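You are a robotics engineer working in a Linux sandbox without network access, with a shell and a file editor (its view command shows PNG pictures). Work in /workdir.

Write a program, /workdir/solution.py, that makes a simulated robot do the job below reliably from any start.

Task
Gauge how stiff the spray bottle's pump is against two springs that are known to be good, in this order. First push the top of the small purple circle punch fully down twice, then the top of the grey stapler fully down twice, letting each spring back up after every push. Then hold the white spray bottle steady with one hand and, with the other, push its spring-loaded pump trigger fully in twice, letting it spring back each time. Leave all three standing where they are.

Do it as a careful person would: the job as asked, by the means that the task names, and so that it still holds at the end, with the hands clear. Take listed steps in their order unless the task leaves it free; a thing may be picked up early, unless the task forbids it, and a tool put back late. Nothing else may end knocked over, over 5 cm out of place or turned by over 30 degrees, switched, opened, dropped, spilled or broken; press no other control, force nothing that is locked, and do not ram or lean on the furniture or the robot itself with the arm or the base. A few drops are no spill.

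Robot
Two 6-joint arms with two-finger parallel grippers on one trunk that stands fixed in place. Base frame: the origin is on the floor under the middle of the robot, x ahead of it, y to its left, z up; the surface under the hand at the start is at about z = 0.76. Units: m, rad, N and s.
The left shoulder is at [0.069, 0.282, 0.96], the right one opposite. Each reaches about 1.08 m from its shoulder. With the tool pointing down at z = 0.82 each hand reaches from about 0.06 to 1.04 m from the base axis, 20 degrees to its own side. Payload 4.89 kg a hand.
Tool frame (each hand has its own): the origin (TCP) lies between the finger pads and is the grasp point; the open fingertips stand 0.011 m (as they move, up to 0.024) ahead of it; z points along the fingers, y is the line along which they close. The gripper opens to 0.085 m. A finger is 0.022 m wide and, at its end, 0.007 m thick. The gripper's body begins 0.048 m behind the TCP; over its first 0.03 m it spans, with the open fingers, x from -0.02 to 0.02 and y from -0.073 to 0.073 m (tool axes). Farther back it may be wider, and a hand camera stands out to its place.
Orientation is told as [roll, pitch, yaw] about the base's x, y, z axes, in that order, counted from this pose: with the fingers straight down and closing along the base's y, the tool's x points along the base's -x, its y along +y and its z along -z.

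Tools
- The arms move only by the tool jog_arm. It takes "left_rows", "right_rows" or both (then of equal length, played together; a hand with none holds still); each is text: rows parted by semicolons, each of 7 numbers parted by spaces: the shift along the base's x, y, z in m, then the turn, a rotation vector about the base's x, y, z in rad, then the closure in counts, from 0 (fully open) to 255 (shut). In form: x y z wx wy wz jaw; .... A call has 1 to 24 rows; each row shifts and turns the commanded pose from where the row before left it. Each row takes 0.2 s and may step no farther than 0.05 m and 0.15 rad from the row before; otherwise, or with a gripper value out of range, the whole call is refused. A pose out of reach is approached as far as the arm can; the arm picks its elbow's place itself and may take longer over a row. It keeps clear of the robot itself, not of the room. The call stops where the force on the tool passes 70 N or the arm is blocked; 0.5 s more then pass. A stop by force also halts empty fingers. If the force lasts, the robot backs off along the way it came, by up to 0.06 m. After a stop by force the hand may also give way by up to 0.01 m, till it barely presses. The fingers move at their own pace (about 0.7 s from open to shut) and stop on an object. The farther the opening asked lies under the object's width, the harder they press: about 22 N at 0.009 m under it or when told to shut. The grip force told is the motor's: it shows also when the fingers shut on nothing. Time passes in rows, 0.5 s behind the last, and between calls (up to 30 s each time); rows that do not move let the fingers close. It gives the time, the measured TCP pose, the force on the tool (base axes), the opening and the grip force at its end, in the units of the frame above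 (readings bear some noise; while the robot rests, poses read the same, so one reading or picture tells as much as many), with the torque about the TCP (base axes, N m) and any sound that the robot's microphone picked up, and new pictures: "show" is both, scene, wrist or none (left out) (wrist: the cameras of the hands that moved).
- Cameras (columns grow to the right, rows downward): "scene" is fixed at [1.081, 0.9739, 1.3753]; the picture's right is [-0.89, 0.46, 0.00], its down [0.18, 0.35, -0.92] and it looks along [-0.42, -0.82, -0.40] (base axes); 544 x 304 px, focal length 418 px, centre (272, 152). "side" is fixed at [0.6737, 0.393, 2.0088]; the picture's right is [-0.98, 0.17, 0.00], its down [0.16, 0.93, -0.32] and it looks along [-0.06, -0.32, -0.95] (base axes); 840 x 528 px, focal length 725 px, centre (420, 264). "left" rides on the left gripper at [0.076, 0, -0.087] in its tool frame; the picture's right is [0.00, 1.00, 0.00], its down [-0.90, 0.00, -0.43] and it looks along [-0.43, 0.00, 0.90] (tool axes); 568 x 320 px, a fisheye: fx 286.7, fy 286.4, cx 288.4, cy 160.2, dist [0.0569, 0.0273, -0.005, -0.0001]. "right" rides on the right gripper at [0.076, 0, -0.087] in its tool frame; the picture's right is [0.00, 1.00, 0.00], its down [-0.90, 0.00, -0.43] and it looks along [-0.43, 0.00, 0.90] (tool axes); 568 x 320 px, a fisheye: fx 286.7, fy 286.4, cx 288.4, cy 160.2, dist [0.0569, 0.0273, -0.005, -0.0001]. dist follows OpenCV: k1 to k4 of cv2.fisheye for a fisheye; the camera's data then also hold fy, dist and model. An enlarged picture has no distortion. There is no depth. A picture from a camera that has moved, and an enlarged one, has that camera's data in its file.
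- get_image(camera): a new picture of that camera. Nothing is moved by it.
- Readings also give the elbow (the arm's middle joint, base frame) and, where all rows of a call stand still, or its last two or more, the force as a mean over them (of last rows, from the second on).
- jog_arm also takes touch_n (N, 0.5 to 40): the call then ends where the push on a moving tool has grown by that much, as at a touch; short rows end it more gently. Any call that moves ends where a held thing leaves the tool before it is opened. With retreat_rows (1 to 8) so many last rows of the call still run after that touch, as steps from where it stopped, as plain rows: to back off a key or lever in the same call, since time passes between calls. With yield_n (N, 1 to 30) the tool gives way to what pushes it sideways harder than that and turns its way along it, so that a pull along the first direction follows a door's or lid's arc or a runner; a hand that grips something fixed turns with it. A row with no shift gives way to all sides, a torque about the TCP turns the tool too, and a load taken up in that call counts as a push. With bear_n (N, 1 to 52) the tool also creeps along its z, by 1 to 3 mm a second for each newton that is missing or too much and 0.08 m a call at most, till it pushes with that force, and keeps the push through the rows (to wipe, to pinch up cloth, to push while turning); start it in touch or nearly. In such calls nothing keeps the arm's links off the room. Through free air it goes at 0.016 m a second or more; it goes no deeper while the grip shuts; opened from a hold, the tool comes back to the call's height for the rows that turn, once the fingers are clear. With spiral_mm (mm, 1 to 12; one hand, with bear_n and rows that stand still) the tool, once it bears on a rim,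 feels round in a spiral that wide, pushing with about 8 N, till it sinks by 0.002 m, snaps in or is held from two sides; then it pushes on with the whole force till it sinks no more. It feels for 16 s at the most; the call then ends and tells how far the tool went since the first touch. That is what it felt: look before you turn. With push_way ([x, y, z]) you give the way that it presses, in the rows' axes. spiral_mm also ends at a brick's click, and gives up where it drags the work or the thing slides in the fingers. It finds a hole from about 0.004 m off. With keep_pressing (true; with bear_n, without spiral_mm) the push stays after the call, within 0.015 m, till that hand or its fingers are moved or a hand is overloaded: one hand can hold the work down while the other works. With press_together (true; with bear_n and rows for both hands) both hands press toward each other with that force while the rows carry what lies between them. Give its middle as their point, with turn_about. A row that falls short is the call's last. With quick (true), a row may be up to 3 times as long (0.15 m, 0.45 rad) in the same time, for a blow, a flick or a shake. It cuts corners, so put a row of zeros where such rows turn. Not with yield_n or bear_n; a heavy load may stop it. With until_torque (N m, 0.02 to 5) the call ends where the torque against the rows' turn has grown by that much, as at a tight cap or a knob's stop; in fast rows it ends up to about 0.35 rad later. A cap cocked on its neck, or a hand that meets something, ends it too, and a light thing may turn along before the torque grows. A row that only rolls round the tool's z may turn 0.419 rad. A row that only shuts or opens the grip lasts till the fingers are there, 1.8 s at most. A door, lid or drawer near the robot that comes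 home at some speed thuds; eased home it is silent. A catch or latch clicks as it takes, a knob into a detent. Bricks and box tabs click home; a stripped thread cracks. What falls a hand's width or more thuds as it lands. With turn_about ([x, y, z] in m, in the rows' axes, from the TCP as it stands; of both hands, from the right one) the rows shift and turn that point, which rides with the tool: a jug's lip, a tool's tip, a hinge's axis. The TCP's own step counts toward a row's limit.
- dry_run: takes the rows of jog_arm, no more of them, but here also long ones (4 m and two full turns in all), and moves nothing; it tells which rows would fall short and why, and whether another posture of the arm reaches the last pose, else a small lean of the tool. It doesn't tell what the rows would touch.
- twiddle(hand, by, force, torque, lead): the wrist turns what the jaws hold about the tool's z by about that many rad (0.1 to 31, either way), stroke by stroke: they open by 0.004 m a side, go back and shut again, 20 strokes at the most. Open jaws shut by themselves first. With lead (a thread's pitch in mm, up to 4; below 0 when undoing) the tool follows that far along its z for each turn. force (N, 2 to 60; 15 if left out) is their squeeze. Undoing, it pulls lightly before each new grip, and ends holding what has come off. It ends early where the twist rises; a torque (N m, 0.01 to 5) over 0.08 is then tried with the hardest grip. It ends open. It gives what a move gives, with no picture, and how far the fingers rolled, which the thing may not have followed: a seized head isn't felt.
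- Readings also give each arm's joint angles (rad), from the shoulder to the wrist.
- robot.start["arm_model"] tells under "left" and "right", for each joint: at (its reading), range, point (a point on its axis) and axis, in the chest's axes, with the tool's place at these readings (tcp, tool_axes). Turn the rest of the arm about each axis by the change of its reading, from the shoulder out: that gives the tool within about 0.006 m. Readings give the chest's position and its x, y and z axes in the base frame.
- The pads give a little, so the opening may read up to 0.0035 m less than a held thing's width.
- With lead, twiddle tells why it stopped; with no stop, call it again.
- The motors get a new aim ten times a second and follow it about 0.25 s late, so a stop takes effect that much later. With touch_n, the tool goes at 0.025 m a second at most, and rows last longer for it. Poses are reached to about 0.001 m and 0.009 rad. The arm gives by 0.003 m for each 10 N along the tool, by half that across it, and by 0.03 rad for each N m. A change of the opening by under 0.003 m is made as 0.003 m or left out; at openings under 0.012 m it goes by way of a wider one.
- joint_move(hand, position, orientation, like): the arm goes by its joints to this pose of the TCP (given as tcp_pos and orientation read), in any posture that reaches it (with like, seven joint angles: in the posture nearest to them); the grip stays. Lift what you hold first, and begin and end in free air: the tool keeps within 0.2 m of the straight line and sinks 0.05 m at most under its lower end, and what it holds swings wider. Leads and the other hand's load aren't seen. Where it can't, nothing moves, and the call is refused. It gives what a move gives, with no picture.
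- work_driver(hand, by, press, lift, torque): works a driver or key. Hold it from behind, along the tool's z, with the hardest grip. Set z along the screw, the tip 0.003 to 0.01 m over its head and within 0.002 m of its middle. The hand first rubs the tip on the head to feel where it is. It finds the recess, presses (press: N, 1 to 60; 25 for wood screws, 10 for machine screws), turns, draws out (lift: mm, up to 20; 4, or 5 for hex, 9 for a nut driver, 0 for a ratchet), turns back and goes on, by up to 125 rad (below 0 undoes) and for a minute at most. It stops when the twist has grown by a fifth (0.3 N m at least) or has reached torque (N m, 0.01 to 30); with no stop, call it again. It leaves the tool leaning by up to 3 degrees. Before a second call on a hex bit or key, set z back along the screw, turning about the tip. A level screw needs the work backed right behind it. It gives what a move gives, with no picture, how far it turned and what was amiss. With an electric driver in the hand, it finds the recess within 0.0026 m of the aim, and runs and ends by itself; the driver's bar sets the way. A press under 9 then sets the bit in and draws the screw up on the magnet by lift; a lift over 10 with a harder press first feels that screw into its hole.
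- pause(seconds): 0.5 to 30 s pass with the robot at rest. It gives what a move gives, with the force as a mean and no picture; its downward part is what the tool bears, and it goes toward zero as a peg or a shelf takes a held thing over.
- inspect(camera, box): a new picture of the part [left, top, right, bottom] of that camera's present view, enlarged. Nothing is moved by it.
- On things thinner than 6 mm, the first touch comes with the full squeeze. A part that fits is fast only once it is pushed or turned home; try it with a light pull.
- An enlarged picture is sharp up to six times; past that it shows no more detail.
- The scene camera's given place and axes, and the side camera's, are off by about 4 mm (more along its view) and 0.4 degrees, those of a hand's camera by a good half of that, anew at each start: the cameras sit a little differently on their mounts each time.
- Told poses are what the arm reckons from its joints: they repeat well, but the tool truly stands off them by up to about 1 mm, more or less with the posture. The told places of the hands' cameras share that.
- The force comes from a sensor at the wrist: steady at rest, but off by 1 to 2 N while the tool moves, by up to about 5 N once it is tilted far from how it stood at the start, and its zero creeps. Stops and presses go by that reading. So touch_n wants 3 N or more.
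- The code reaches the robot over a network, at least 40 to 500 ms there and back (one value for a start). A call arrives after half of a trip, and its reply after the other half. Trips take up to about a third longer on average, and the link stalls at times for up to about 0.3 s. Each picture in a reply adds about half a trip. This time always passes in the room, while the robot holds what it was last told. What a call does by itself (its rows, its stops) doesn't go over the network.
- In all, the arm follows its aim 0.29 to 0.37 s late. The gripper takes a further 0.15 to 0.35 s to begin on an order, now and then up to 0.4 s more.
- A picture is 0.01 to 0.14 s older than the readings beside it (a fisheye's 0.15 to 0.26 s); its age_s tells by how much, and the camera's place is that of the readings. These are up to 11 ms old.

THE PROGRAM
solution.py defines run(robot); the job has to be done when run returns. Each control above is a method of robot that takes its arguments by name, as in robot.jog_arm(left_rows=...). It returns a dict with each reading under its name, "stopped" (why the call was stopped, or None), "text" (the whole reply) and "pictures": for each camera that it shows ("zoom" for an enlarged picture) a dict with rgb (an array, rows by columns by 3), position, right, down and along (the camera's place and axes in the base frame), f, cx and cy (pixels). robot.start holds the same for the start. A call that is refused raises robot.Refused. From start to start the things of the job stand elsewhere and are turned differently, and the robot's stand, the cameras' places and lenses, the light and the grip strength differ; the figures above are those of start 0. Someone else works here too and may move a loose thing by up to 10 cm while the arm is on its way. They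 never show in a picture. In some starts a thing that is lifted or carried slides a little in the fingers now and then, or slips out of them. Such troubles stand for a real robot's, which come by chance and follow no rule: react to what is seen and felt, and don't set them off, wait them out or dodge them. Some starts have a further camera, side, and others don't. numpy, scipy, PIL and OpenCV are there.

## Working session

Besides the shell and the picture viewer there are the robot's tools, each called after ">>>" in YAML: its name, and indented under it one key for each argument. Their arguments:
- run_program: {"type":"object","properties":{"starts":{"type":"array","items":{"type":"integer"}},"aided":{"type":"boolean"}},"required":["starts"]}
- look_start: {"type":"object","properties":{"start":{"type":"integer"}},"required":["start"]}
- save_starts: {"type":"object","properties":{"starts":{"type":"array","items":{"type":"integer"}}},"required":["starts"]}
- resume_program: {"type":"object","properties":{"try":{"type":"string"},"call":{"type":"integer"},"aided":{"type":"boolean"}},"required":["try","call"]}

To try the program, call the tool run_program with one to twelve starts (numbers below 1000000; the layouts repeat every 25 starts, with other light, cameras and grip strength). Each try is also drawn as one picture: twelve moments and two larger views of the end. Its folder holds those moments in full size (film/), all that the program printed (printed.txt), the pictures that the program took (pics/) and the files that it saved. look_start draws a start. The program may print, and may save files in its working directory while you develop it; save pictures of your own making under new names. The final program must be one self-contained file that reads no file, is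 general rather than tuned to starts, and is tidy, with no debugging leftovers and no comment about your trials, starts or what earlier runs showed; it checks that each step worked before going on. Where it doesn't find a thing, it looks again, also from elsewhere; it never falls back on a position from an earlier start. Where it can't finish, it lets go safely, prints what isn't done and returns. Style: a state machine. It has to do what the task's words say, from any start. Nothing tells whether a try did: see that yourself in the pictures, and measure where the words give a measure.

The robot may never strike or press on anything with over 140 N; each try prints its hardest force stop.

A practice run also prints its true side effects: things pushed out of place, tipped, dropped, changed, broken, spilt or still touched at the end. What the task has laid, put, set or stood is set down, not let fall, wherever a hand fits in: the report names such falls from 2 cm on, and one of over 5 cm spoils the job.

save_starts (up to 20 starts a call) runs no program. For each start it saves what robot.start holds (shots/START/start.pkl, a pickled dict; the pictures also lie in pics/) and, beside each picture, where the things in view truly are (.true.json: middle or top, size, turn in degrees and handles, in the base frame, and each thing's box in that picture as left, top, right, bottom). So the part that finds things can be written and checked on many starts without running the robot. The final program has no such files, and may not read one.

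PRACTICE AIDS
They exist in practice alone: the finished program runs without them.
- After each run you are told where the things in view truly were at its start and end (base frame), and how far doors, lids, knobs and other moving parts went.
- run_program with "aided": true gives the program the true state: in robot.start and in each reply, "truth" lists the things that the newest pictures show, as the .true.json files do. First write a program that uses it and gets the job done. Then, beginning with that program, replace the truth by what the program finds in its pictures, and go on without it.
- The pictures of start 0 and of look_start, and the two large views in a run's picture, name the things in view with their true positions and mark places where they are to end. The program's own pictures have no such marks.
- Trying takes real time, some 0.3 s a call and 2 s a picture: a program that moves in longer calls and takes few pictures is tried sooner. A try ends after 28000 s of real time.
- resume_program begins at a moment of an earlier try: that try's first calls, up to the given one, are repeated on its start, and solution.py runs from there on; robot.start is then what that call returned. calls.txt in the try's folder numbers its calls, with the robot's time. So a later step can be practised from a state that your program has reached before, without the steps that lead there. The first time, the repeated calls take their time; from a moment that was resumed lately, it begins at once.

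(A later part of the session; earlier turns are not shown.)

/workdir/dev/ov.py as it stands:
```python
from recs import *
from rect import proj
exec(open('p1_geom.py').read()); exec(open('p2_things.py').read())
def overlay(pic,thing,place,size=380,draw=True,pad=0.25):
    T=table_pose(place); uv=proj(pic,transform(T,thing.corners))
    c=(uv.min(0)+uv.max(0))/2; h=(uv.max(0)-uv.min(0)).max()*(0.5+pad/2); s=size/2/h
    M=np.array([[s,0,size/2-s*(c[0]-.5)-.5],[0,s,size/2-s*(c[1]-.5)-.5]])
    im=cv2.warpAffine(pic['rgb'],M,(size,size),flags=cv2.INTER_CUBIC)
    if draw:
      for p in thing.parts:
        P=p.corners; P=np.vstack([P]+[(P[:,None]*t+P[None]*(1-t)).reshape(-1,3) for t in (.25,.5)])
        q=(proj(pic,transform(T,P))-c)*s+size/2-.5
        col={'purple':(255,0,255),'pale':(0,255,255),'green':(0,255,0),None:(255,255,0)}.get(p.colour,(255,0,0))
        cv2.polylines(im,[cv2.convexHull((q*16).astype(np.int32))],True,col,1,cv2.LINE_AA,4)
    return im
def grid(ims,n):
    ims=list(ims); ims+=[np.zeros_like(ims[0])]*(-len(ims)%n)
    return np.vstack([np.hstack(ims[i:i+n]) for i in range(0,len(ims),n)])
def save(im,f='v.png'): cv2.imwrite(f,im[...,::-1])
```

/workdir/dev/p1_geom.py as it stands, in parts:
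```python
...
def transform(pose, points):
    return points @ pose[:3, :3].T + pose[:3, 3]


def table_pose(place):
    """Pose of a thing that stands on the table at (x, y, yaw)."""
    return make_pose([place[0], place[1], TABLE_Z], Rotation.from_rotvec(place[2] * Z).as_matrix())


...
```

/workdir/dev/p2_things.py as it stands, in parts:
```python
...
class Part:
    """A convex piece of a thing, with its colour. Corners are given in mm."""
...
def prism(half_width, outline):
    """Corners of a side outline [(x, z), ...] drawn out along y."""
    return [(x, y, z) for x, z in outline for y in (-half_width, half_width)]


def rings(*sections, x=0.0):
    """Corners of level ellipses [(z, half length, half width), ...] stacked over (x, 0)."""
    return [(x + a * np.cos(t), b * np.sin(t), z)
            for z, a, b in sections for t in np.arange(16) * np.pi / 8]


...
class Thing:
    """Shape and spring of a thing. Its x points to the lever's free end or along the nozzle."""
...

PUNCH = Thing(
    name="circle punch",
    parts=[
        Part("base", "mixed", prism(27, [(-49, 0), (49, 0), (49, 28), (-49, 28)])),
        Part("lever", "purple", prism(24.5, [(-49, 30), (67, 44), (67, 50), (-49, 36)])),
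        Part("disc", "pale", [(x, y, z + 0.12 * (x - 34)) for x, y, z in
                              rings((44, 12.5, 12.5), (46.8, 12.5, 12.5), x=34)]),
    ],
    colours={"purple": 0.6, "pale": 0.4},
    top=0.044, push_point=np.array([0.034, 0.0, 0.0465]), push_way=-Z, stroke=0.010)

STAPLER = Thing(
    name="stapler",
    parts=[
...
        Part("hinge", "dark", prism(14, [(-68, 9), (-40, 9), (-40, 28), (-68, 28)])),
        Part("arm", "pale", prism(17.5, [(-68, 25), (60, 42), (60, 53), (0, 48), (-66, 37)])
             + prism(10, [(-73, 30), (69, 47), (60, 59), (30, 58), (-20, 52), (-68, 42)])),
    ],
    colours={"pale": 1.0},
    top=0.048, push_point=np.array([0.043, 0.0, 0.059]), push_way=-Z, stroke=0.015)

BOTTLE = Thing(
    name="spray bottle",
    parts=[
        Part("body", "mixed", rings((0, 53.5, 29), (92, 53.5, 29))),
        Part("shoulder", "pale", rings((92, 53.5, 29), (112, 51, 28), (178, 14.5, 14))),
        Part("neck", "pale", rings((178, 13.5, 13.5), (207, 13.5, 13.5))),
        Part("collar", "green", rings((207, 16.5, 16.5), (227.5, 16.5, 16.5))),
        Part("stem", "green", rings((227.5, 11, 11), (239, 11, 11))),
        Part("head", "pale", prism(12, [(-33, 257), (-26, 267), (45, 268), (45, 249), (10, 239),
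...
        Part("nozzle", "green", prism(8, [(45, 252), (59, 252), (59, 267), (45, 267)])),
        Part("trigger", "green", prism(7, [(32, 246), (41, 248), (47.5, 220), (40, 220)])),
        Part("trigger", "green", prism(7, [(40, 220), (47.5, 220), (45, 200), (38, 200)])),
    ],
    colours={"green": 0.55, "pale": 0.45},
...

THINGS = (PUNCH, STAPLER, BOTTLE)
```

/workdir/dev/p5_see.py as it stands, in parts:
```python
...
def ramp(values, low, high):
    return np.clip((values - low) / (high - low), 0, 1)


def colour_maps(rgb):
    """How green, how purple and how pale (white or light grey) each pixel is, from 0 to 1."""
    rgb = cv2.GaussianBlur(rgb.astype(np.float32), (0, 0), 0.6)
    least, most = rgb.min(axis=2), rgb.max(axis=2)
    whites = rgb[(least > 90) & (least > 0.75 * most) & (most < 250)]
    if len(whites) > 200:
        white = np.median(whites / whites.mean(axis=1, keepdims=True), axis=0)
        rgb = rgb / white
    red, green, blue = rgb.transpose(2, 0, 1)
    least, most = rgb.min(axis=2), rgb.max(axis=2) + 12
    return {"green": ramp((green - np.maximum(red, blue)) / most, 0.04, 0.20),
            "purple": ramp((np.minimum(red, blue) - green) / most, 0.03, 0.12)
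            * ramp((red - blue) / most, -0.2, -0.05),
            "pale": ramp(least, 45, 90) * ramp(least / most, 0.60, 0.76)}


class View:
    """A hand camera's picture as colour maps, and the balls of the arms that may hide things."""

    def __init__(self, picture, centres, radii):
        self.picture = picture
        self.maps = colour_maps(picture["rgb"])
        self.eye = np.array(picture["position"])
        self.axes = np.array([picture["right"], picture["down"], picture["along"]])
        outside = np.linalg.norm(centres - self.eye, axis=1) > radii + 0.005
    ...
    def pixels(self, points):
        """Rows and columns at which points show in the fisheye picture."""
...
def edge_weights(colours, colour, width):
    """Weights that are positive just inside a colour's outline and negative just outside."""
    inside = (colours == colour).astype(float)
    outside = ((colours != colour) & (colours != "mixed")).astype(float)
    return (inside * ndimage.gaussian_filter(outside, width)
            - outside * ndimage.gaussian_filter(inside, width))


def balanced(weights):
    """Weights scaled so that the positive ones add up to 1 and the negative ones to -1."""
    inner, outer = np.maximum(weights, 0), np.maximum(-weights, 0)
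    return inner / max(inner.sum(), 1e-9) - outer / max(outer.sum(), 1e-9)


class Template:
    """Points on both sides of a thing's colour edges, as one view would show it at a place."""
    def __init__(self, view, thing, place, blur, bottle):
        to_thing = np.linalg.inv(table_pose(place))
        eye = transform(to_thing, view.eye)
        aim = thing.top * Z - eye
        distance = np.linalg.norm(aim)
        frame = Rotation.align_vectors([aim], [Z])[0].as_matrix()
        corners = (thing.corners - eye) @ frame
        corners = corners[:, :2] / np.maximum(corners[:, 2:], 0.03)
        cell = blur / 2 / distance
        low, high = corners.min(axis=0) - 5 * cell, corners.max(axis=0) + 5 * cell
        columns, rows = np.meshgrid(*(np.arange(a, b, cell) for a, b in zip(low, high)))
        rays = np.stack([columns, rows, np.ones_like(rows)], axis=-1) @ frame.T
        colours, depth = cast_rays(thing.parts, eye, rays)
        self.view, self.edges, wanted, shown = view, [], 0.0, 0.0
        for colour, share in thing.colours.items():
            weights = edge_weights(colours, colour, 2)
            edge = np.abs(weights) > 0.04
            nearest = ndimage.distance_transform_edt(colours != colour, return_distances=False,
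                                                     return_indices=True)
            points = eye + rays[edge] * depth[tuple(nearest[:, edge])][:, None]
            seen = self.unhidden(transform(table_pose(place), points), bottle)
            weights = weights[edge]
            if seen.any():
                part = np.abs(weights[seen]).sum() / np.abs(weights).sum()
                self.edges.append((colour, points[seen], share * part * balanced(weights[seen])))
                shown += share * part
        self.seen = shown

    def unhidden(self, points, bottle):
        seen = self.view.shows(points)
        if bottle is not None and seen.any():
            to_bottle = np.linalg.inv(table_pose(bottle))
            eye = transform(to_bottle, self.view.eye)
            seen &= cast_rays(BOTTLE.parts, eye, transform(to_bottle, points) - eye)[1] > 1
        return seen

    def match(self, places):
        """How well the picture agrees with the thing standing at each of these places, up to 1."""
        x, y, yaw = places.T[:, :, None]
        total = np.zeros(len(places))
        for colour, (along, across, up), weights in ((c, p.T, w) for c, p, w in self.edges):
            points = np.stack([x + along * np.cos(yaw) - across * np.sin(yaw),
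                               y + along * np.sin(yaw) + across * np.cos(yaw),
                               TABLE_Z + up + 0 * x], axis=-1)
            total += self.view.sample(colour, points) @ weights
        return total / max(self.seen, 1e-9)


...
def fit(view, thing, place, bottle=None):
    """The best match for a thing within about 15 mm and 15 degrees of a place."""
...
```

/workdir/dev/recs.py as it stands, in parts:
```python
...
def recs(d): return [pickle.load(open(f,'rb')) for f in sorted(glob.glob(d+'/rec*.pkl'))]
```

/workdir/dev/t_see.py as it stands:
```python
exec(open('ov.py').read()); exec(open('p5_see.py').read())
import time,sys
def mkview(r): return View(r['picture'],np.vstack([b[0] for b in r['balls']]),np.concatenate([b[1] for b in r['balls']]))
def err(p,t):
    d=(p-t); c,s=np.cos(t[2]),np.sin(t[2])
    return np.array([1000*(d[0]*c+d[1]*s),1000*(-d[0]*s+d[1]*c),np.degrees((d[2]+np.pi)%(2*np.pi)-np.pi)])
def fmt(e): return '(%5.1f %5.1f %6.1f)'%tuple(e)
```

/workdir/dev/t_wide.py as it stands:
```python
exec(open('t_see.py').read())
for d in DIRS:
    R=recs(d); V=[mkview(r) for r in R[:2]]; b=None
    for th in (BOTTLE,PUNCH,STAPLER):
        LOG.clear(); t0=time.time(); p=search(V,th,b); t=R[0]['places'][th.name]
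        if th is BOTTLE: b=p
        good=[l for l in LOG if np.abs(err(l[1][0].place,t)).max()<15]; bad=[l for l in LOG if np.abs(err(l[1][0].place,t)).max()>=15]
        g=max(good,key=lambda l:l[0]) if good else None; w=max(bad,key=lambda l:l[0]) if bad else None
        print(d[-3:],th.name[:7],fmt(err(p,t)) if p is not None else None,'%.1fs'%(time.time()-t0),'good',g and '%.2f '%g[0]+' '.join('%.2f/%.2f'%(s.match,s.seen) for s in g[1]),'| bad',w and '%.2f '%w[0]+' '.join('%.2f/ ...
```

View /workdir/dev/v.png

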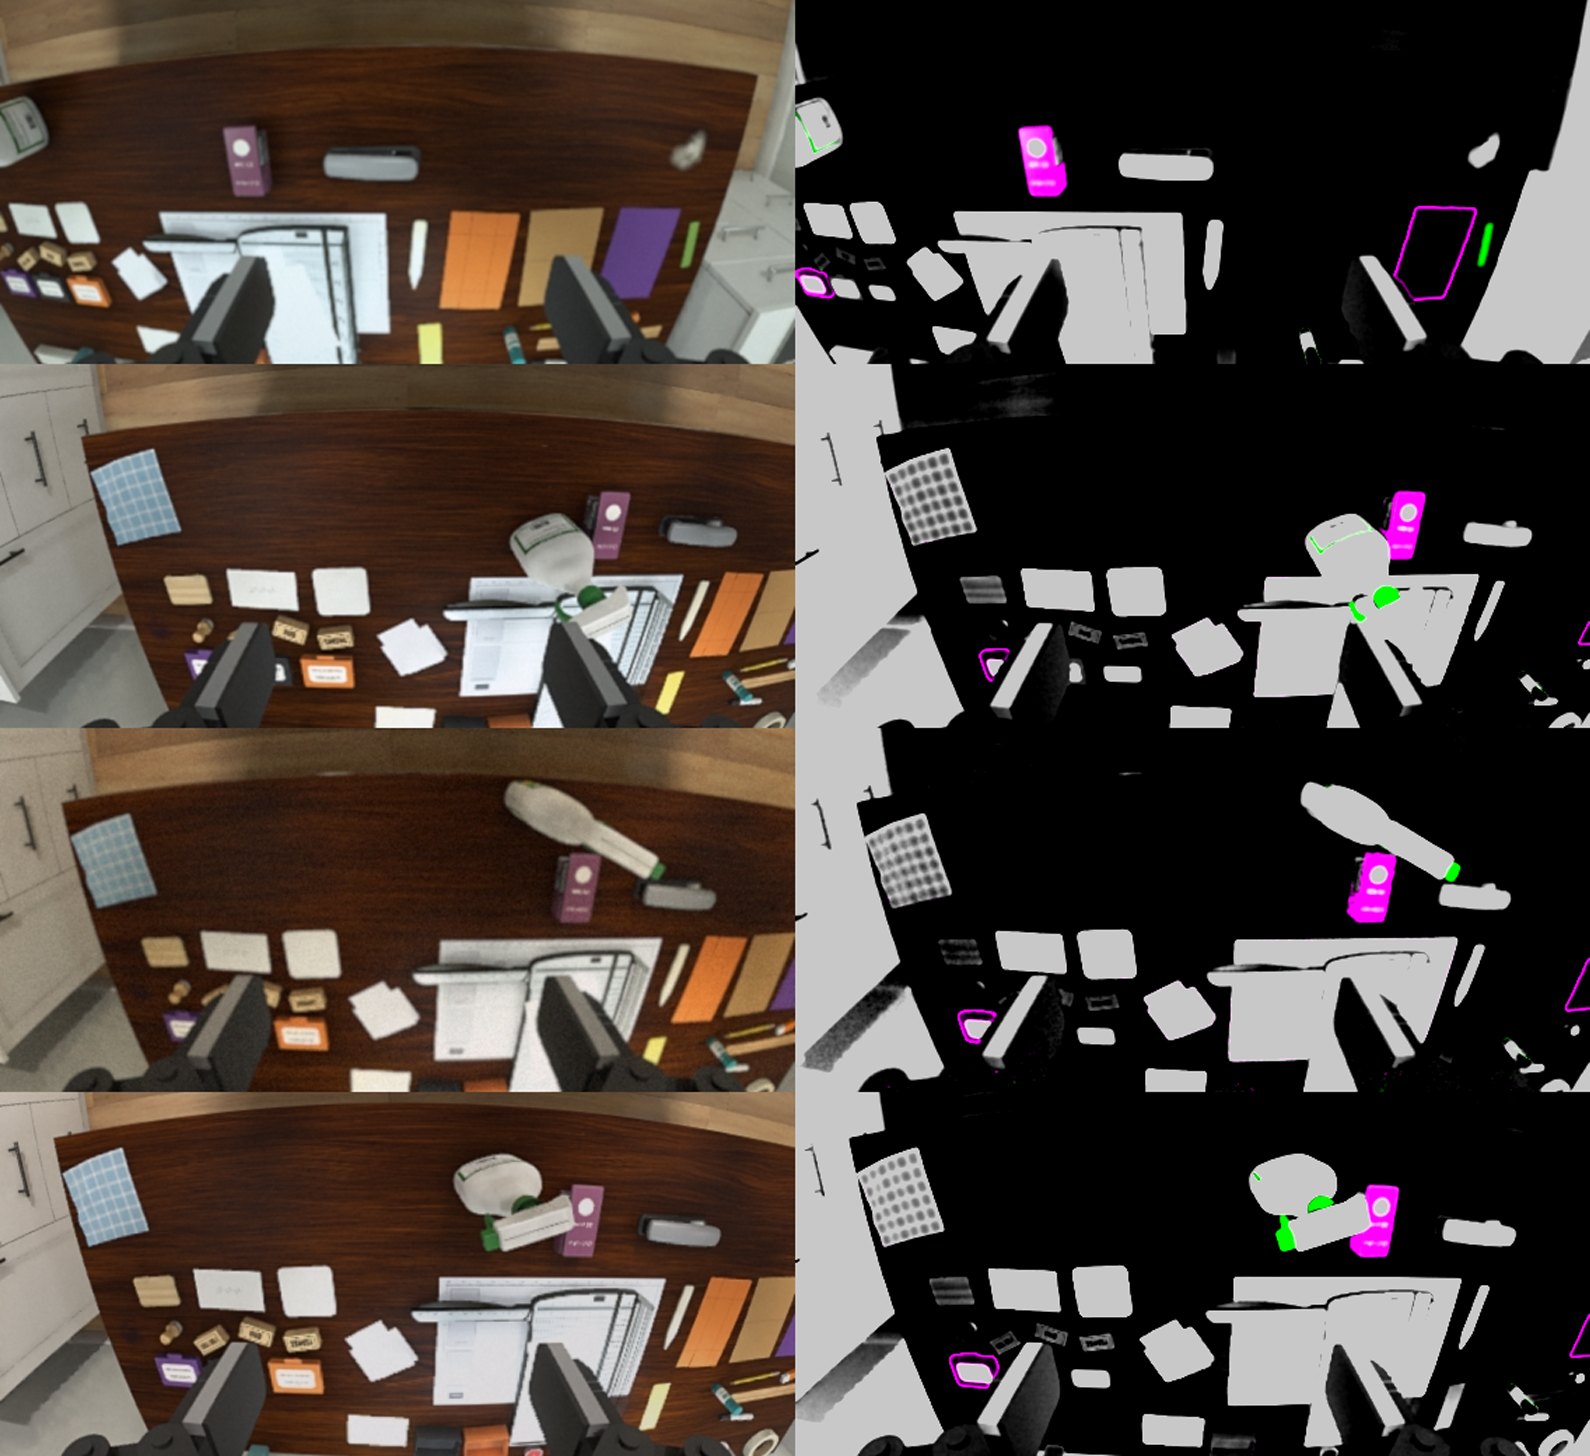

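```bash
cd /workdir/dev; python3 - <<'E'
s=open('p5_see.py').read()
a=s.index('    red, green, blue = rgb.transpose'); b=s.index('class View')
s=s[:a]+'''    red, green, blue = rgb.transpose(2, 0, 1)
    least, most = rgb.min(axis=2), rgb.max(axis=2) + 12
    greenness, purpleness = green - np.maximum(red, blue), np.minimum(red, blue) - green
    return {"green": crisp(greenness) * ramp(greenness / most, 0.04, 0.14),
            "purple": crisp(purpleness + 5) * ramp(purpleness / most, 0.01, 0.09)
            * ramp((red - blue) / most, -0.2, -0.05),
            "pale": crisp(least - 10) * ramp(least, 35, 75) * ramp(least / most, 0.58, 0.72)}


'''+s[b:]
s=s.replace('''def colour_maps''','''def crisp(strength):
    """1 within a patch of some strength and 0 outside, with the step halfway up its blurred edge."""
    return ramp(strength / np.maximum(ndimage.maximum_filter(strength, 5), 1), 0.3, 0.7)


def colour_maps''')
s=s.replace('''    return (inside * ndimage.gaussian_filter(outside, width)
            - outside * ndimage.gaussian_filter(inside, width))''','''    near_outside, near_inside = (ndimage.gaussian_filter(mask, width) for mask in (outside, inside))
    return inside * np.minimum(near_outside, 0.15) - outside * np.minimum(near_inside, 0.15)''')
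s=s.replace("edge = np.abs(weights) > 0.04","edge = np.abs(weights) > 0.03")
open('p5_see.py','w').write(s)
E
python3 t_wide.py
```

```text
rt4 spray b (  3.0   1.2    1.7) 1.4s good 0.68 0.68/1.00 0.00/0.02 | bad None
rt4 circle  (  6.0  -2.0    3.1) 1.2s good 0.61 0.58/1.00 0.65/1.00 | bad None
rt4 stapler ( -0.6  -0.6    0.0) 0.8s good 0.75 0.73/1.00 0.77/1.00 | bad 0.70 0.62/1.00 0.77/1.00(-12.4   3.4  173.8)
102 spray b (  0.2  -0.4   -1.1) 1.5s good 0.66 0.65/1.00 0.76/0.35 | bad None
102 circle  ( -6.0   1.4   -3.5) 1.2s good 0.71 0.70/1.00 0.72/1.00 | bad 0.51 0.50/1.00 0.53/1.00( 63.0   1.0 -177.3)
102 stapler ( -0.2  -9.0   -0.6) 0.8s good 0.78 0.77/1.00 0.80/1.00 | bad 0.72 0.78/1.00 0.65/1.00( -2.0  -9.0  174.8)
112 spray b (  2.2   1.0   -1.4) 1.5s good 0.62 0.57/1.00 0.66/1.00 | bad None
112 circle  (  4.4   1.6   -3.3) 1.2s good 0.71 0.69/1.00 0.73/1.00 | bad 0.50 0.51/1.00 0.49/1.00( 72.0   1.0 -177.5)
112 stapler ( -1.0   1.4   -0.6) 0.8s good 0.78 0.80/1.00 0.75/1.00 | bad 0.71 0.74/1.00 0.68/1.00( -3.4   1.0  175.9)
114 spray b (  1.8  -3.9    0.8) 1.4s good 0.50 0.53/1.00 0.47/0.79 | bad None
114 circle  (  4.2   6.0   -2.7) 1.2s good 0.69 0.72/1.00 0.67/1.00 | bad 0.54 0.54/1.00 0.53/1.00( 69.6  -5.0  174.8)
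114 stapler ( -3.0   0.8    0.0) 0.7s good 0.77 0.78/1.00 0.76/1.00 | bad 0.70 0.73/1.00 0.66/1.00( -5.6   0.6  174.2)
119 spray b ( -1.4  -0.3   -0.3) 1.4s good 0.63 0.63/1.00 0.00/0.18 | bad None
119 circle  ( -0.8  -4.2    3.3) 1.2s good 0.68 0.64/1.00 0.73/1.00 | bad 0.49 0.54/1.00 0.43/1.00( 67.4  -5.0  175.5)
119 stapler (  0.6   1.0   -0.4) 0.8s good 0.77 0.76/1.00 0.78/1.00 | bad 0.71 0.77/1.00 0.66/1.00( -1.4   1.4  174.8)
121 spray b ( -1.4   2.9   -0.5) 1.5s good 0.63 0.61/1.00 0.66/1.00 | bad None
121 circle  ( -0.0   3.8   -2.5) 1.2s good 0.70 0.66/0.99 0.74/1.00 | bad 0.58 0.60/0.87 0.56/0.98( 70.6  -3.6  175.3)
121 stapler ( -4.0  -1.6    0.4) 0.8s good 0.76 0.75/1.00 0.77/1.00 | bad 0.70 0.73/1.00 0.66/1.00( -6.0  -1.6  173.8)
122 spray b (  0.0   0.6   -0.1) 1.6s good 0.71 0.73/1.00 0.69/1.00 | bad None
122 circle  (  1.0   2.6   -3.5) 1.2s good 0.74 0.76/1.00 0.71/0.99 | bad 0.63 0.61/0.82 0.65/0.82( 69.4   3.0 -175.9)
122 stapler ( -2.4  -1.0   -0.6) 0.9s good 0.78 0.82/1.00 0.74/1.00 | bad 0.73 0.70/1.00 0.76/1.00( -9.6  -1.0  177.3)
t15 spray b ( -6.1  -1.8   -0.3) 1.5s good 0.68 0.68/1.00 0.00/0.03 | bad None
t15 circle  (  2.0  -2.0    3.5) 1.3s good 0.67 0.67/1.00 0.66/1.00 | bad None
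t15 stapler ( -2.4  -0.0   -0.6) 0.9s good 0.75 0.76/1.00 0.75/1.00 | bad 0.68 0.65/1.00 0.71/1.00(-11.4   1.4  175.9)
t16 spray b (  2.5  -2.9    0.6) 1.5s good 0.62 0.52/1.00 0.71/1.00 | bad None
t16 circle  ( -1.6   3.6   -2.7) 1.2s good 0.68 0.61/1.00 0.74/1.00 | bad 0.48 0.53/0.93 0.43/1.00( 70.6   4.0  177.3)
t16 stapler ( -0.8  -3.4    0.2) 0.8s good 0.74 0.78/1.00 0.71/1.00 | bad 0.69 0.71/1.00 0.68/1.00( -2.6  -3.4  175.3)
```

```bash
cd /workdir/dev; cat > t_shape.py <<'E'
exec(open('t_see.py').read())
which=sys.argv[1]
def punch(p):
    z=lambda x:p['zd']+p['slope']*(x-34)
    return [Part("base","purple",prism(p['bw'],[(p['bx0'],0),(p['bx1'],0),(p['bx1'],p['bz']),(p['bx0'],p['bz'])])),
      Part("die","mixed",prism(p['dw'],[(p['bx1'],0),(p['dx1'],0),(p['dx1'],p['dz']),(p['bx1'],p['dz'])])),
      Part("lever","purple",prism(p['w'],[(p['x0'],z(p['x0'])-p['t']),(p['x1'],z(p['x1'])-p['t']),(p['x1'],z(p['x1'])),(p['x0'],z(p['x0']))])),
      Part("disc","pale",[(x,y,h+p['slope']*(x-p['xd'])) for x,y,h in rings((z(p['xd'])-2,p['r'],p['r']),(z(p['xd'])+.3,p['r'],p['r']),x=p['xd'])])]
def stapler(p):
    return [Part("base","dark",prism(19,[(-75,0),(75,0),(75,9),(-75,9)])),Part("anvil","mixed",prism(13,[(34,9),(70,9),(70,11),(34,11)])),
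      Part("arm","pale",prism(p['w'],[(p['x0'],p['zb0']),(p['x1'],p['zb1']),(p['x1'],p['zs1']),(p['x0'],p['zs0'])])+prism(p['wt'],[(p['xe0'],p['ze0']),(p['xe1'],p['ze1']),(58,59),(30,58),(-20,p['zm']),(-66,p['zt0'])]))]
def bottle(p):
    return [Part("body","mixed",rings((0,p['a'],p['b']),(92,p['a'],p['b']))),
        Part("shoulder","pale",rings((92,p['a'],p['b']),(p['zs'],p['a']-2.5,p['b']-1),(178,14.5,14))),
        Part("neck","pale",rings((178,13.5,13.5),(p['zc0'],13.5,13.5))),
        Part("collar","green",rings((p['zc0'],p['rc'],p['rc']),(227.5,p['rc'],p['rc']))),
        Part("stem","green",rings((227.5,11,11),(239,11,11))),
        Part("head","pale",prism(p['w'],[(p['xr']-7,257),(p['xr'],p['zt']),(p['xf'],p['zt']+1),(p['xf'],249),(10,239),(-36,238)])),
        Part("beak","pale",prism(11,[(p['xb'],230),(-35,226),(-17,238),(-33,257)])),
        Part("nozzle","green",prism(p['nw'],[(p['xf'],p['nz0']),(p['nx'],p['nz0']),(p['nx'],p['nz1']),(p['xf'],p['nz1'])])),
        Part("trigger","green",prism(p['tw'],[(32,246),(41,248),(47.5,220),(40,220)])),
        Part("trigger","green",prism(p['tw'],[(40,220),(47.5,220),(45,200),(38,200)]))]
th,mk,p={'p':(PUNCH,punch,dict(zd=46,slope=.12,bw=26,bx0=-49,bx1=-3,bz=28,dw=25,dx1=49,dz=24,w=24.5,x0=-49,x1=67,t=6,xd=34,r=13)),
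 's':(STAPLER,stapler,dict(w=17.5,x0=-68,x1=60,zb0=25,zb1=42,zs1=53,zs0=37,wt=10,xe0=-73,xe1=69,ze0=30,ze1=47,zm=52,zt0=42)),
 'b':(BOTTLE,bottle,dict(a=53.5,b=29,zs=112,zc0=207,rc=16.5,w=12,xr=-26,zt=267,xf=45,xb=-38,nw=8,nz0=252,nz1=267,nx=59,tw=7))}[which]
PUNCH.colours={"purple":.75,"pale":.25}
D=[]
for d in DIRS:
    for r in recs(d):
        if r['tag'] in('wide','near '+th.name):
            v=mkview(r); t=r['places'][th.name]; b=None if th is BOTTLE else r['places']['spray bottle']
            s=fit(v,th,t,b)
            if s.seen>.7: D.append((v,t,b,s.distance))
def ev(p):
    th.parts=mk(p); M=[];E=[]
    for v,t,b,dist in D:
        T=Template(v,th,t,max(.003,.003*dist/.45),b); pl=t
        off=np.array(list(product((0,-1,1),(0,-1,1),(0,))))
        for st in (.003,.002,.001,.0005):
            P=pl+off*st; m=T.match(P); pl=P[m.argmax()]
        M.append(m.max()); E.append(err(pl,t))
    E=np.array(E); near=np.array([d[3]<.35 for d in D])
    return np.mean(M)-.01*np.abs(E[near].mean(0)[0]),E[near].mean(0),E[near].std(0)
best=ev(p); print(len(D),best,flush=True)
for step in (2,1,1,.5):
    for k in p:
        if k=='zd': continue
        for sg in (1,-1):
            imp=False
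            while True:
                q=dict(p); q[k]+=sg*step*(.01 if k=='slope' else 1); e=ev(q)
                if e[0]>best[0]+.0005: p,best,imp=q,e,True
                else: break
            if imp: break
    print(best,p,flush=True)
E
export OMP_NUM_THREADS=1 OPENBLAS_NUM_THREADS=1; (python3 t_shape.py p; python3 t_shape.py s) > o1.txt 2>&1 & python3 t_shape.py b; wait; cat o1.txt
```

```text
41 (np.float64(0.6909110052220925), array([ 0.4671527 , -0.24470795,  0.        ]), array([2.93059681, 1.27445262, 0.        ]))
(np.float64(0.7654236989180736), array([ 0.04744357, -0.33250934,  0.        ]), array([3.03066644, 1.27962211, 0.        ])) {'a': 57.5, 'b': 31, 'zs': 104, 'zc0': 211, 'rc': 14.5, 'w': 12, 'xr': -26, 'zt': 267, 'xf': 47, 'xb': -38, 'nw': 8, 'nz0': 256, 'nz1': 267, 'nx': 59, 'tw': 3}
(np.float64(0.7912656647313198), array([ 0.05668724, -0.31527781,  0.        ]), array([3.18619315, 1.29643545, 0.        ])) {'a': 57.5, 'b': 31, 'zs': 105, 'zc0': 208, 'rc': 13.5, 'w': 12, 'xr': -26, 'zt': 267, 'xf': 46, 'xb': -38, 'nw': 7, 'nz0': 256, 'nz1': 267, 'nx': 60, 'tw': 3}
(np.float64(0.7950169490193941), array([ 0.05655837, -0.33004573,  0.        ]), array([3.19628364, 1.3036179 , 0.        ])) {'a': 57.5, 'b': 31, 'zs': 105, 'zc0': 205, 'rc': 13.5, 'w': 12, 'xr': -25, 'zt': 267, 'xf': 46, 'xb': -38, 'nw': 7, 'nz0': 256, 'nz1': 267, 'nx': 60, 'tw': 3}
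(np.float64(0.7950169490193941), array([ 0.05655837, -0.33004573,  0.        ]), array([3.19628364, 1.3036179 , 0.        ])) {'a': 57.5, 'b': 31, 'zs': 105, 'zc0': 205, 'rc': 13.5, 'w': 12, 'xr': -25, 'zt': 267, 'xf': 46, 'xb': -38, 'nw': 7, 'nz0': 256, 'nz1': 267, 'nx': 60, 'tw': 3}
36 (np.float64(0.7077485198569468), array([0.55555556, 0.72222222, 0.        ]), array([1.9641855 , 2.04275292, 0.        ]))
(np.float64(0.7597357696374598), array([0.27777778, 0.83333333, 0.        ]), array([2.08314814, 1.98606255, 0.        ])) {'zd': 46, 'slope': 0.03999999999999998, 'bw': 26, 'bx0': -47, 'bx1': -5, 'bz': 28, 'dw': 27, 'dx1': 49, 'dz': 24, 'w': 24.5, 'x0': -47, 'x1': 67, 't': 10, 'xd': 34, 'r': 13}
(np.float64(0.7918471379867873), array([0.72222222, 0.83333333, 0.        ]), array([1.84256933, 2.12132034, 0.        ])) {'zd': 46, 'slope': 0.009999999999999976, 'bw': 26, 'bx0': -47, 'bx1': -5, 'bz': 28, 'dw': 27, 'dx1': 49, 'dz': 24, 'w': 24.5, 'x0': -47, 'x1': 66, 't': 10, 'xd': 34, 'r': 14}
(np.float64(0.7938137538133243), array([0.72222222, 0.72222222, 0.        ]), array([1.84256933, 2.13582031, 0.        ])) {'zd': 46, 'slope': 0.009999999999999976, 'bw': 26, 'bx0': -47, 'bx1': -5, 'bz': 28, 'dw': 27, 'dx1': 49, 'dz': 24, 'w': 25.5, 'x0': -47, 'x1': 66, 't': 9, 'xd': 34, 'r': 14}
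(np.float64(0.7964818558293963), array([0.72222222, 0.72222222, 0.        ]), array([1.84256933, 2.01537302, 0.        ])) {'zd': 46, 'slope': 0.009999999999999976, 'bw': 25.5, 'bx0': -47, 'bx1': -5, 'bz': 28, 'dw': 27, 'dx1': 49, 'dz': 24, 'w': 25.0, 'x0': -46.5, 'x1': 66, 't': 9, 'xd': 34, 'r': 14}
36 (np.float64(0.7339984511663223), array([-1.22222222, -2.22222222,  0.        ]), array([1.45508898, 1.97359107, 0.        ]))
(np.float64(0.7618692864224611), array([ 0.11111111, -1.77777778,  0.        ]), array([1.24225999, 2.09644025, 0.        ])) {'w': 17.5, 'x0': -70, 'x1': 52, 'zb0': 27, 'zb1': 44, 'zs1': 53, 'zs0': 37, 'wt': 10, 'xe0': -75, 'xe1': 69, 'ze0': 30, 'ze1': 47, 'zm': 52, 'zt0': 42}
(np.float64(0.7678172248217252), array([ 0.05555556, -1.77777778,  0.        ]), array([1.32170858, 2.09644025, 0.        ])) {'w': 17.5, 'x0': -68, 'x1': 52, 'zb0': 27, 'zb1': 44, 'zs1': 54, 'zs0': 37, 'wt': 10, 'xe0': -75, 'xe1': 69, 'ze0': 31, 'ze1': 47, 'zm': 52, 'zt0': 42}
(np.float64(0.7678172248217252), array([ 0.05555556, -1.77777778,  0.        ]), array([1.32170858, 2.09644025, 0.        ])) {'w': 17.5, 'x0': -68, 'x1': 52, 'zb0': 27, 'zb1': 44, 'zs1': 54, 'zs0': 37, 'wt': 10, 'xe0': -75, 'xe1': 69, 'ze0': 31, 'ze1': 47, 'zm': 52, 'zt0': 42}
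(np.float64(0.7678172248217252), array([ 0.05555556, -1.77777778,  0.        ]), array([1.32170858, 2.09644025, 0.        ])) {'w': 17.5, 'x0': -68, 'x1': 52, 'zb0': 27, 'zb1': 44, 'zs1': 54, 'zs0': 37, 'wt': 10, 'xe0': -75, 'xe1': 69, 'ze0': 31, 'ze1': 47, 'zm': 52, 'zt0': 42}
```

```bash
cd /workdir/dev; python3 - <<'E'
s=open('p2_things.py').read()
a=s.index('PUNCH = Thing('); b=s.index('THINGS = ')
s=s[:a]+'''PUNCH = Thing(
    name="circle punch",
    parts=[
        Part("base", "purple", prism(25.5, [(-47, 0), (-5, 0), (-5, 28), (-47, 28)])),
        Part("die", "mixed", prism(27, [(-5, 0), (49, 0), (49, 24), (-5, 24)])),
        Part("lever", "purple", prism(25, [(-47, 37), (66, 37), (66, 46), (-47, 46)])),
        Part("disc", "pale", rings((44, 13.5, 13.5), (46.3, 13.5, 13.5), x=34)),
    ],
    colours={"purple": 0.75, "pale": 0.25},
    top=0.046, push_point=np.array([0.034, 0.0, 0.046]), push_way=-Z, stroke=0.0105)

STAPLER = Thing(
    name="stapler",
    parts=[
        Part("base", "dark", prism(19, [(-75, 0), (75, 0), (75, 9), (-75, 9)])),
        Part("anvil", "mixed", prism(13, [(34, 9), (70, 9), (70, 11), (34, 11)])),
        Part("arm", "pale", prism(17.5, [(-68, 27), (54, 44), (54, 54), (-68, 37)])
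             + prism(10, [(-75, 31), (69, 47), (58, 59), (30, 58), (-20, 52), (-66, 42)])),
    ],
    colours={"pale": 1.0},
    top=0.048, push_point=np.array([0.043, 0.0, 0.059]), push_way=-Z, stroke=0.015)

BOTTLE = Thing(
    name="spray bottle",
    parts=[
        Part("body", "mixed", rings((0, 56, 30.5), (92, 56, 30.5))),
        Part("shoulder", "pale", rings((92, 56, 30.5), (108, 54, 30), (178, 14.5, 14))),
        Part("neck", "pale", rings((178, 13.5, 13.5), (207, 13.5, 13.5))),
        Part("collar", "green", rings((207, 15.5, 15.5), (227.5, 15.5, 15.5))),
        Part("stem", "green", rings((227.5, 11, 11), (239, 11, 11))),
        Part("head", "pale", prism(12, [(-33, 257), (-26, 267), (45.5, 268), (45.5, 249),
                                        (10, 239), (-36, 238)])),
        Part("beak", "pale", prism(11, [(-38, 230), (-35, 226), (-17, 238), (-33, 257)])),
        Part("nozzle", "green", prism(7.5, [(45.5, 252), (59, 252), (59, 267), (45.5, 267)])),
        Part("trigger", "green", prism(7, [(32, 246), (41, 248), (47.5, 220), (40, 220)])),
        Part("trigger", "green", prism(7, [(40, 220), (47.5, 220), (45, 200), (38, 200)])),
    ],
    colours={"green": 0.5, "pale": 0.5},
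    top=0.264, push_point=np.array([0.047, 0.0, 0.214]), push_way=-X, stroke=0.0115)

'''+s[b:]
open('p2_things.py','w').write(s)
s=open('p5_see.py').read()
s=s.replace("inside = (colours == colour).astype(float)","inside = ndimage.binary_opening(colours == colour).astype(float)     # no slivers")
a=s.index("        self.view, self.edges, wanted"); b=s.index("    def unhidden")
s=s[:a]+'''        self.view, self.edges, whole, shown = view, [], 1e-9, 0.0
        for colour, share in thing.colours.items():
            weights = edge_weights(colours, colour, 2)
            edge = np.abs(weights) > 0.03
            if not edge.any():
                continue
            nearest = ndimage.distance_transform_edt(colours != colour, return_distances=False,
                                                     return_indices=True)
            points = eye + rays[edge] * depth[tuple(nearest[:, edge])][:, None]
            seen = self.unhidden(transform(table_pose(place), points), bottle)
            self.edges.append((colour, points[seen],
                               share * seen.mean() * balanced(weights[edge][seen])))
            whole, shown = whole + share, shown + share * seen.mean()
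        self.seen, self.total_weight = shown / whole, max(shown, 1e-9)

'''+s[b:]
s=s.replace("return total / max(self.seen, 1e-9)","return total / self.total_weight")
open('p5_see.py','w').write(s)
E
cat > t_near.py <<'E'
exec(open('t_see.py').read())
rng=np.random.default_rng(0)
for th in THINGS:
  print(th.name)
  for d in DIRS:
    out=[]
    for r in recs(d):
        if r['tag'] in('near '+th.name,'idle '+th.name):
            if r['tag'][0]=='i' and any(o[0]=='i' for o in out): continue
            v=mkview(r); t=r['places'][th.name]; b=None if th is BOTTLE else r['places']['spray bottle']
            s=fit(v,th,t+rng.uniform(-1,1,3)*[.007,.007,.1],b)
            out.append(r['tag'][0]+fmt(err(s.place,t))+'%.2f/%.2f'%(s.match,s.seen))
    print(d[-3:],' '.join(out))
E
python3 t_wide.py | cut -c1-150; python3 t_near.py
```

```text
rt4 spray b (  2.9   0.8    2.1) 1.5s good 0.74 0.74/1.00 0.00/0.03 | bad None
rt4 circle  (  5.0   0.6   -0.4) 1.3s good 0.75 0.71/1.00 0.79/1.00 | bad None
rt4 stapler (  0.0  -0.2    0.0) 0.9s good 0.77 0.77/1.00 0.78/1.00 | bad 0.70 0.63/1.00 0.77/1.00( 14.6   2.4  175.3)
102 spray b (  0.4   0.1   -1.7) 1.5s good 0.72 0.71/1.00 0.78/0.39 | bad None
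102 circle  ( -5.4  -0.6   -0.4) 1.3s good 0.80 0.80/1.00 0.81/1.00 | bad None
102 stapler (  1.6  -8.6   -0.6) 0.8s good 0.80 0.82/1.00 0.79/1.00 | bad 0.73 0.79/1.00 0.67/1.00( -2.6  -8.6  175.3)
112 spray b (  2.2   1.0   -1.4) 1.6s good 0.66 0.62/1.00 0.71/1.00 | bad None
112 circle  (  4.4  -0.0   -0.6) 1.3s good 0.78 0.78/1.00 0.77/1.00 | bad None
112 stapler (  0.0   1.4   -0.6) 0.8s good 0.77 0.81/1.00 0.74/1.00 | bad 0.73 0.73/1.00 0.72/1.00(  8.4   3.6  177.3)
114 spray b (  1.8  -4.3    0.4) 1.5s good 0.55 0.58/1.00 0.50/0.79 | bad None
114 circle  (  4.4   4.0   -0.4) 1.3s good 0.79 0.79/1.00 0.78/0.90 | bad None
114 stapler ( -2.0   1.0    0.0) 0.8s good 0.81 0.80/1.00 0.82/1.00 | bad 0.71 0.77/1.00 0.65/1.00( -6.4   1.0  174.2)
119 spray b ( -1.7   0.5   -1.6) 1.6s good 0.67 0.67/1.00 0.00/0.19 | bad None
119 circle  ( -0.4  -2.0   -0.4) 1.4s good 0.78 0.75/1.00 0.82/1.00 | bad None
119 stapler (  2.0   1.4   -0.4) 0.8s good 0.79 0.79/1.00 0.79/1.00 | bad 0.72 0.76/1.00 0.68/1.00( -3.0   1.6  175.3)
121 spray b ( -1.3   2.7   -0.2) 1.5s good 0.77 0.71/1.00 0.84/1.00 | bad None
121 circle  (  0.6   2.4    0.4) 1.3s good 0.78 0.80/1.00 0.77/0.99 | bad 0.53 0.62/0.72 0.48/0.95( 70.6  -1.0  179.6)
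121 stapler ( -2.6  -1.0    0.6) 0.8s good 0.80 0.80/1.00 0.80/1.00 | bad 0.70 0.76/1.00 0.64/1.00( -7.4  -1.0  173.2)
122 spray b ( -0.2   0.6   -0.1) 1.6s good 0.78 0.74/1.00 0.82/1.00 | bad None
122 circle  (  1.0   0.8   -0.4) 1.3s good 0.80 0.81/0.98 0.79/0.97 | bad 0.66 0.68/0.71 0.65/0.71( 69.4   0.6 -179.4)
122 stapler ( -1.0  -1.0   -1.0) 0.8s good 0.79 0.83/1.00 0.75/1.00 | bad 0.74 0.74/1.00 0.75/1.00( -5.6  -1.4  176.3)
t15 spray b ( -5.9  -1.4   -0.8) 1.5s good 0.73 0.73/1.00 0.00/0.04 | bad None
t15 circle  (  2.6   1.0   -0.6) 1.3s good 0.76 0.72/1.00 0.79/1.00 | bad None
t15 stapler ( -0.6  -0.0   -0.4) 0.8s good 0.77 0.76/1.00 0.78/1.00 | bad 0.69 0.72/1.00 0.66/1.00( -6.0   0.4  174.8)
t16 spray b (  2.4  -3.3    1.0) 1.5s good 0.75 0.76/1.00 0.74/1.00 | bad None
t16 circle  ( -1.0   1.6   -0.2) 1.3s good 0.75 0.77/0.96 0.74/1.00 | bad None
t16 stapler (  0.4  -3.2   -0.4) 0.8s good 0.77 0.81/1.00 0.73/1.00 | bad 0.72 0.72/1.00 0.72/1.00( -3.6  -3.0  175.5)
circle punch
rt4 n(  0.7  -1.2    0.3)0.79/1.00 i(  5.8   0.2   -0.8)0.77/1.00 n(  0.1  -1.2    0.1)0.84/0.93
102 n( -4.1   6.0   -0.5)0.83/1.00 i( -1.0  -3.9   -0.5)0.80/1.00 n( -3.1   4.9   -0.1)0.86/0.91
112 n(  1.4   0.5   -0.7)0.83/1.00 i(  5.7   3.2    0.0)0.78/1.00 n(  1.4  -1.4    0.1)0.83/0.93
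114 n(  3.9   2.0    0.1)0.79/1.00 i(  2.0  -2.4    0.4)0.79/0.88 n(  3.5   1.6    0.3)0.86/0.88
119 n(  2.2  -2.5   -0.2)0.81/1.00 i(  0.4  -1.6   -0.4)0.81/1.00 n(  2.3  -2.1    0.2)0.84/0.95
121 n(  1.1   3.2    0.4)0.85/1.00 i(  2.2  -0.7    0.2)0.77/0.96 n(  2.2   0.7   -0.3)0.78/1.00
122 n(  1.3   1.9   -0.6)0.83/1.00 i(  0.3  -1.8   -0.4)0.81/0.98 n( -0.1   3.6   -0.6)0.82/0.82
t15 n(  2.9   2.2   -0.5)0.83/1.00 i(  3.2   1.4   -0.5)0.79/1.00 n(  2.5   0.8   -0.9)0.82/0.93
t16 n( -0.6   0.2    0.4)0.81/1.00 i(  2.6   5.9   -0.5)0.77/0.92 n( -0.7  -0.4    0.5)0.85/0.95
stapler
rt4 n(  1.4   0.4   -0.2)0.75/1.00 i(  5.7   3.2   -0.1)0.79/1.00 n(  0.6  -1.4    0.1)0.79/1.00
102 n(  1.2  -7.0   -0.8)0.76/1.00 i( 10.7  -4.1   -0.5)0.77/1.00 n(  0.0  -7.1   -0.1)0.84/1.00
112 n(  2.3   0.9    0.0)0.74/1.00 i(  0.5   4.2   -0.2)0.78/1.00 n(  0.6  -0.5    0.2)0.82/1.00
114 n( -2.4   2.0   -0.1)0.83/1.00 i(  8.5   0.0    0.6)0.84/1.00 n( -2.2   0.8   -0.2)0.81/1.00
119 n(  2.4   2.1   -0.2)0.71/1.00 i(  8.4  -2.8   -0.2)0.76/1.00 n(  0.2   0.5   -0.5)0.79/1.00
121 n(  0.6  -1.8    0.2)0.71/1.00 i(  6.8   0.4    0.0)0.78/0.99 n( -1.2  -2.3    1.1)0.82/1.00
122 n(  2.5  -2.4   -0.2)0.75/1.00 i(  9.2  -2.4   -0.0)0.83/1.00 n(  1.5  -1.9    0.5)0.81/1.00
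t15 n( -0.7  -0.1   -0.1)0.73/1.00 i(  4.8   0.9    0.1)0.79/1.00 n( -0.5  -0.5    0.3)0.82/1.00
t16 n(  0.4  -2.7   -0.4)0.68/1.00 i( -1.2  -0.2    0.1)0.75/1.00 n(  1.3  -3.4    0.2)0.73/1.00
spray bottle
rt4 n(  2.3   2.2    0.1)0.89/1.00 i(  3.5   2.3    4.2)0.00/0.00 n(  2.1   1.3   -0.1)0.92/1.00 n(  1.9   1.1   -0.1)0.87/1.00
102 n(  2.1   0.7   -0.8)0.79/1.00 i(  8.0   3.5    2.8)0.00/0.02 n(  3.9   0.2    0.0)0.87/1.00 n( -0.1  -0.4   -0.1)0.73/0.99
112 n(  0.4  -0.2   -0.3)0.88/1.00 i(  3.6  -1.9   -2.4)0.75/0.38 n(  1.5  -1.2   -0.0)0.82/1.00 n(  0.8  -1.3    0.6)0.76/1.00
114 n( -3.8  -1.9   -0.0)0.86/1.00 i( -2.9   0.9    1.7)0.52/0.78 n( -3.3  -2.4   -0.5)0.87/1.00 n( -5.3  -2.0    0.3)0.74/1.00
119 n( -1.2  -0.5   -0.3)0.85/1.00 i(  0.7  -6.5   -1.2)0.00/0.00 n(  0.8   0.3   -0.4)0.84/1.00 n( -4.8   0.7    0.3)0.67/1.00
121 n( -2.5   0.7    0.5)0.87/1.00 i(  1.8  -1.9    0.9)0.75/0.96 n( -3.0   0.4    0.8)0.92/1.00 n( -2.7   0.5   -0.2)0.86/0.99
122 n( -1.8  -0.7    0.7)0.91/1.00 i(  4.0   1.6    0.9)0.76/1.00 n( -3.6  -2.0    0.4)0.92/1.00 n( -3.3  -2.1    0.6)0.80/0.99
t15 n( -2.4  -2.1   -0.2)0.88/1.00 i(  2.1  -4.5   -2.0)0.00/0.00 n( -3.4  -1.8    0.5)0.64/1.00 n( -7.4  -1.6   -0.2)0.72/1.00
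t16 n(  1.0   1.3    0.7)0.89/1.00 i(  3.6  -2.7    0.4)0.69/1.00 n( -2.2   1.2    0.1)0.49/1.00 n( -3.6   0.7    0.5)0.79/0.99
```

```bash
cd /workdir/dev; python3 - <<'E'
exec(open('t_see.py').read())
ims=[]
for d,idx in ((DIRS[8],(18,20)),(DIRS[7],(18,20)),(DIRS[4],(20,))):
    R=recs(d)
    for i in idx:
        r=R[i]; v=mkview(r); m=v.maps; t=r['places']['spray bottle']
        im=np.clip(m['pale'][...,None]*[200,200,200]+m['green'][...,None]*[0,255,0]+m['purple'][...,None]*[255,0,255],0,255).astype(np.uint8)
        T=Template(v,BOTTLE,t,.003,None)
        im=cv2.resize(im,None,fx=2,fy=2); rgb=cv2.resize(r['picture']['rgb'],None,fx=2,fy=2)
        for c,p,w in T.edges:
            px=v.pixels(transform(table_pose(t),p)).T
            for (y,x),ww in zip(px,w): cv2.circle(im,(int(2*x+1),int(2*y+1)),1,((255,0,0) if c=='green' else (0,0,255)) if ww>0 else ((255,255,0) if c=='green' else (0,255,255)),-1)
        ims.append(np.vstack([rgb[:,418:738],im[:,418:738]]))
save(np.hstack(ims))
E
```

```text
(no output)
```

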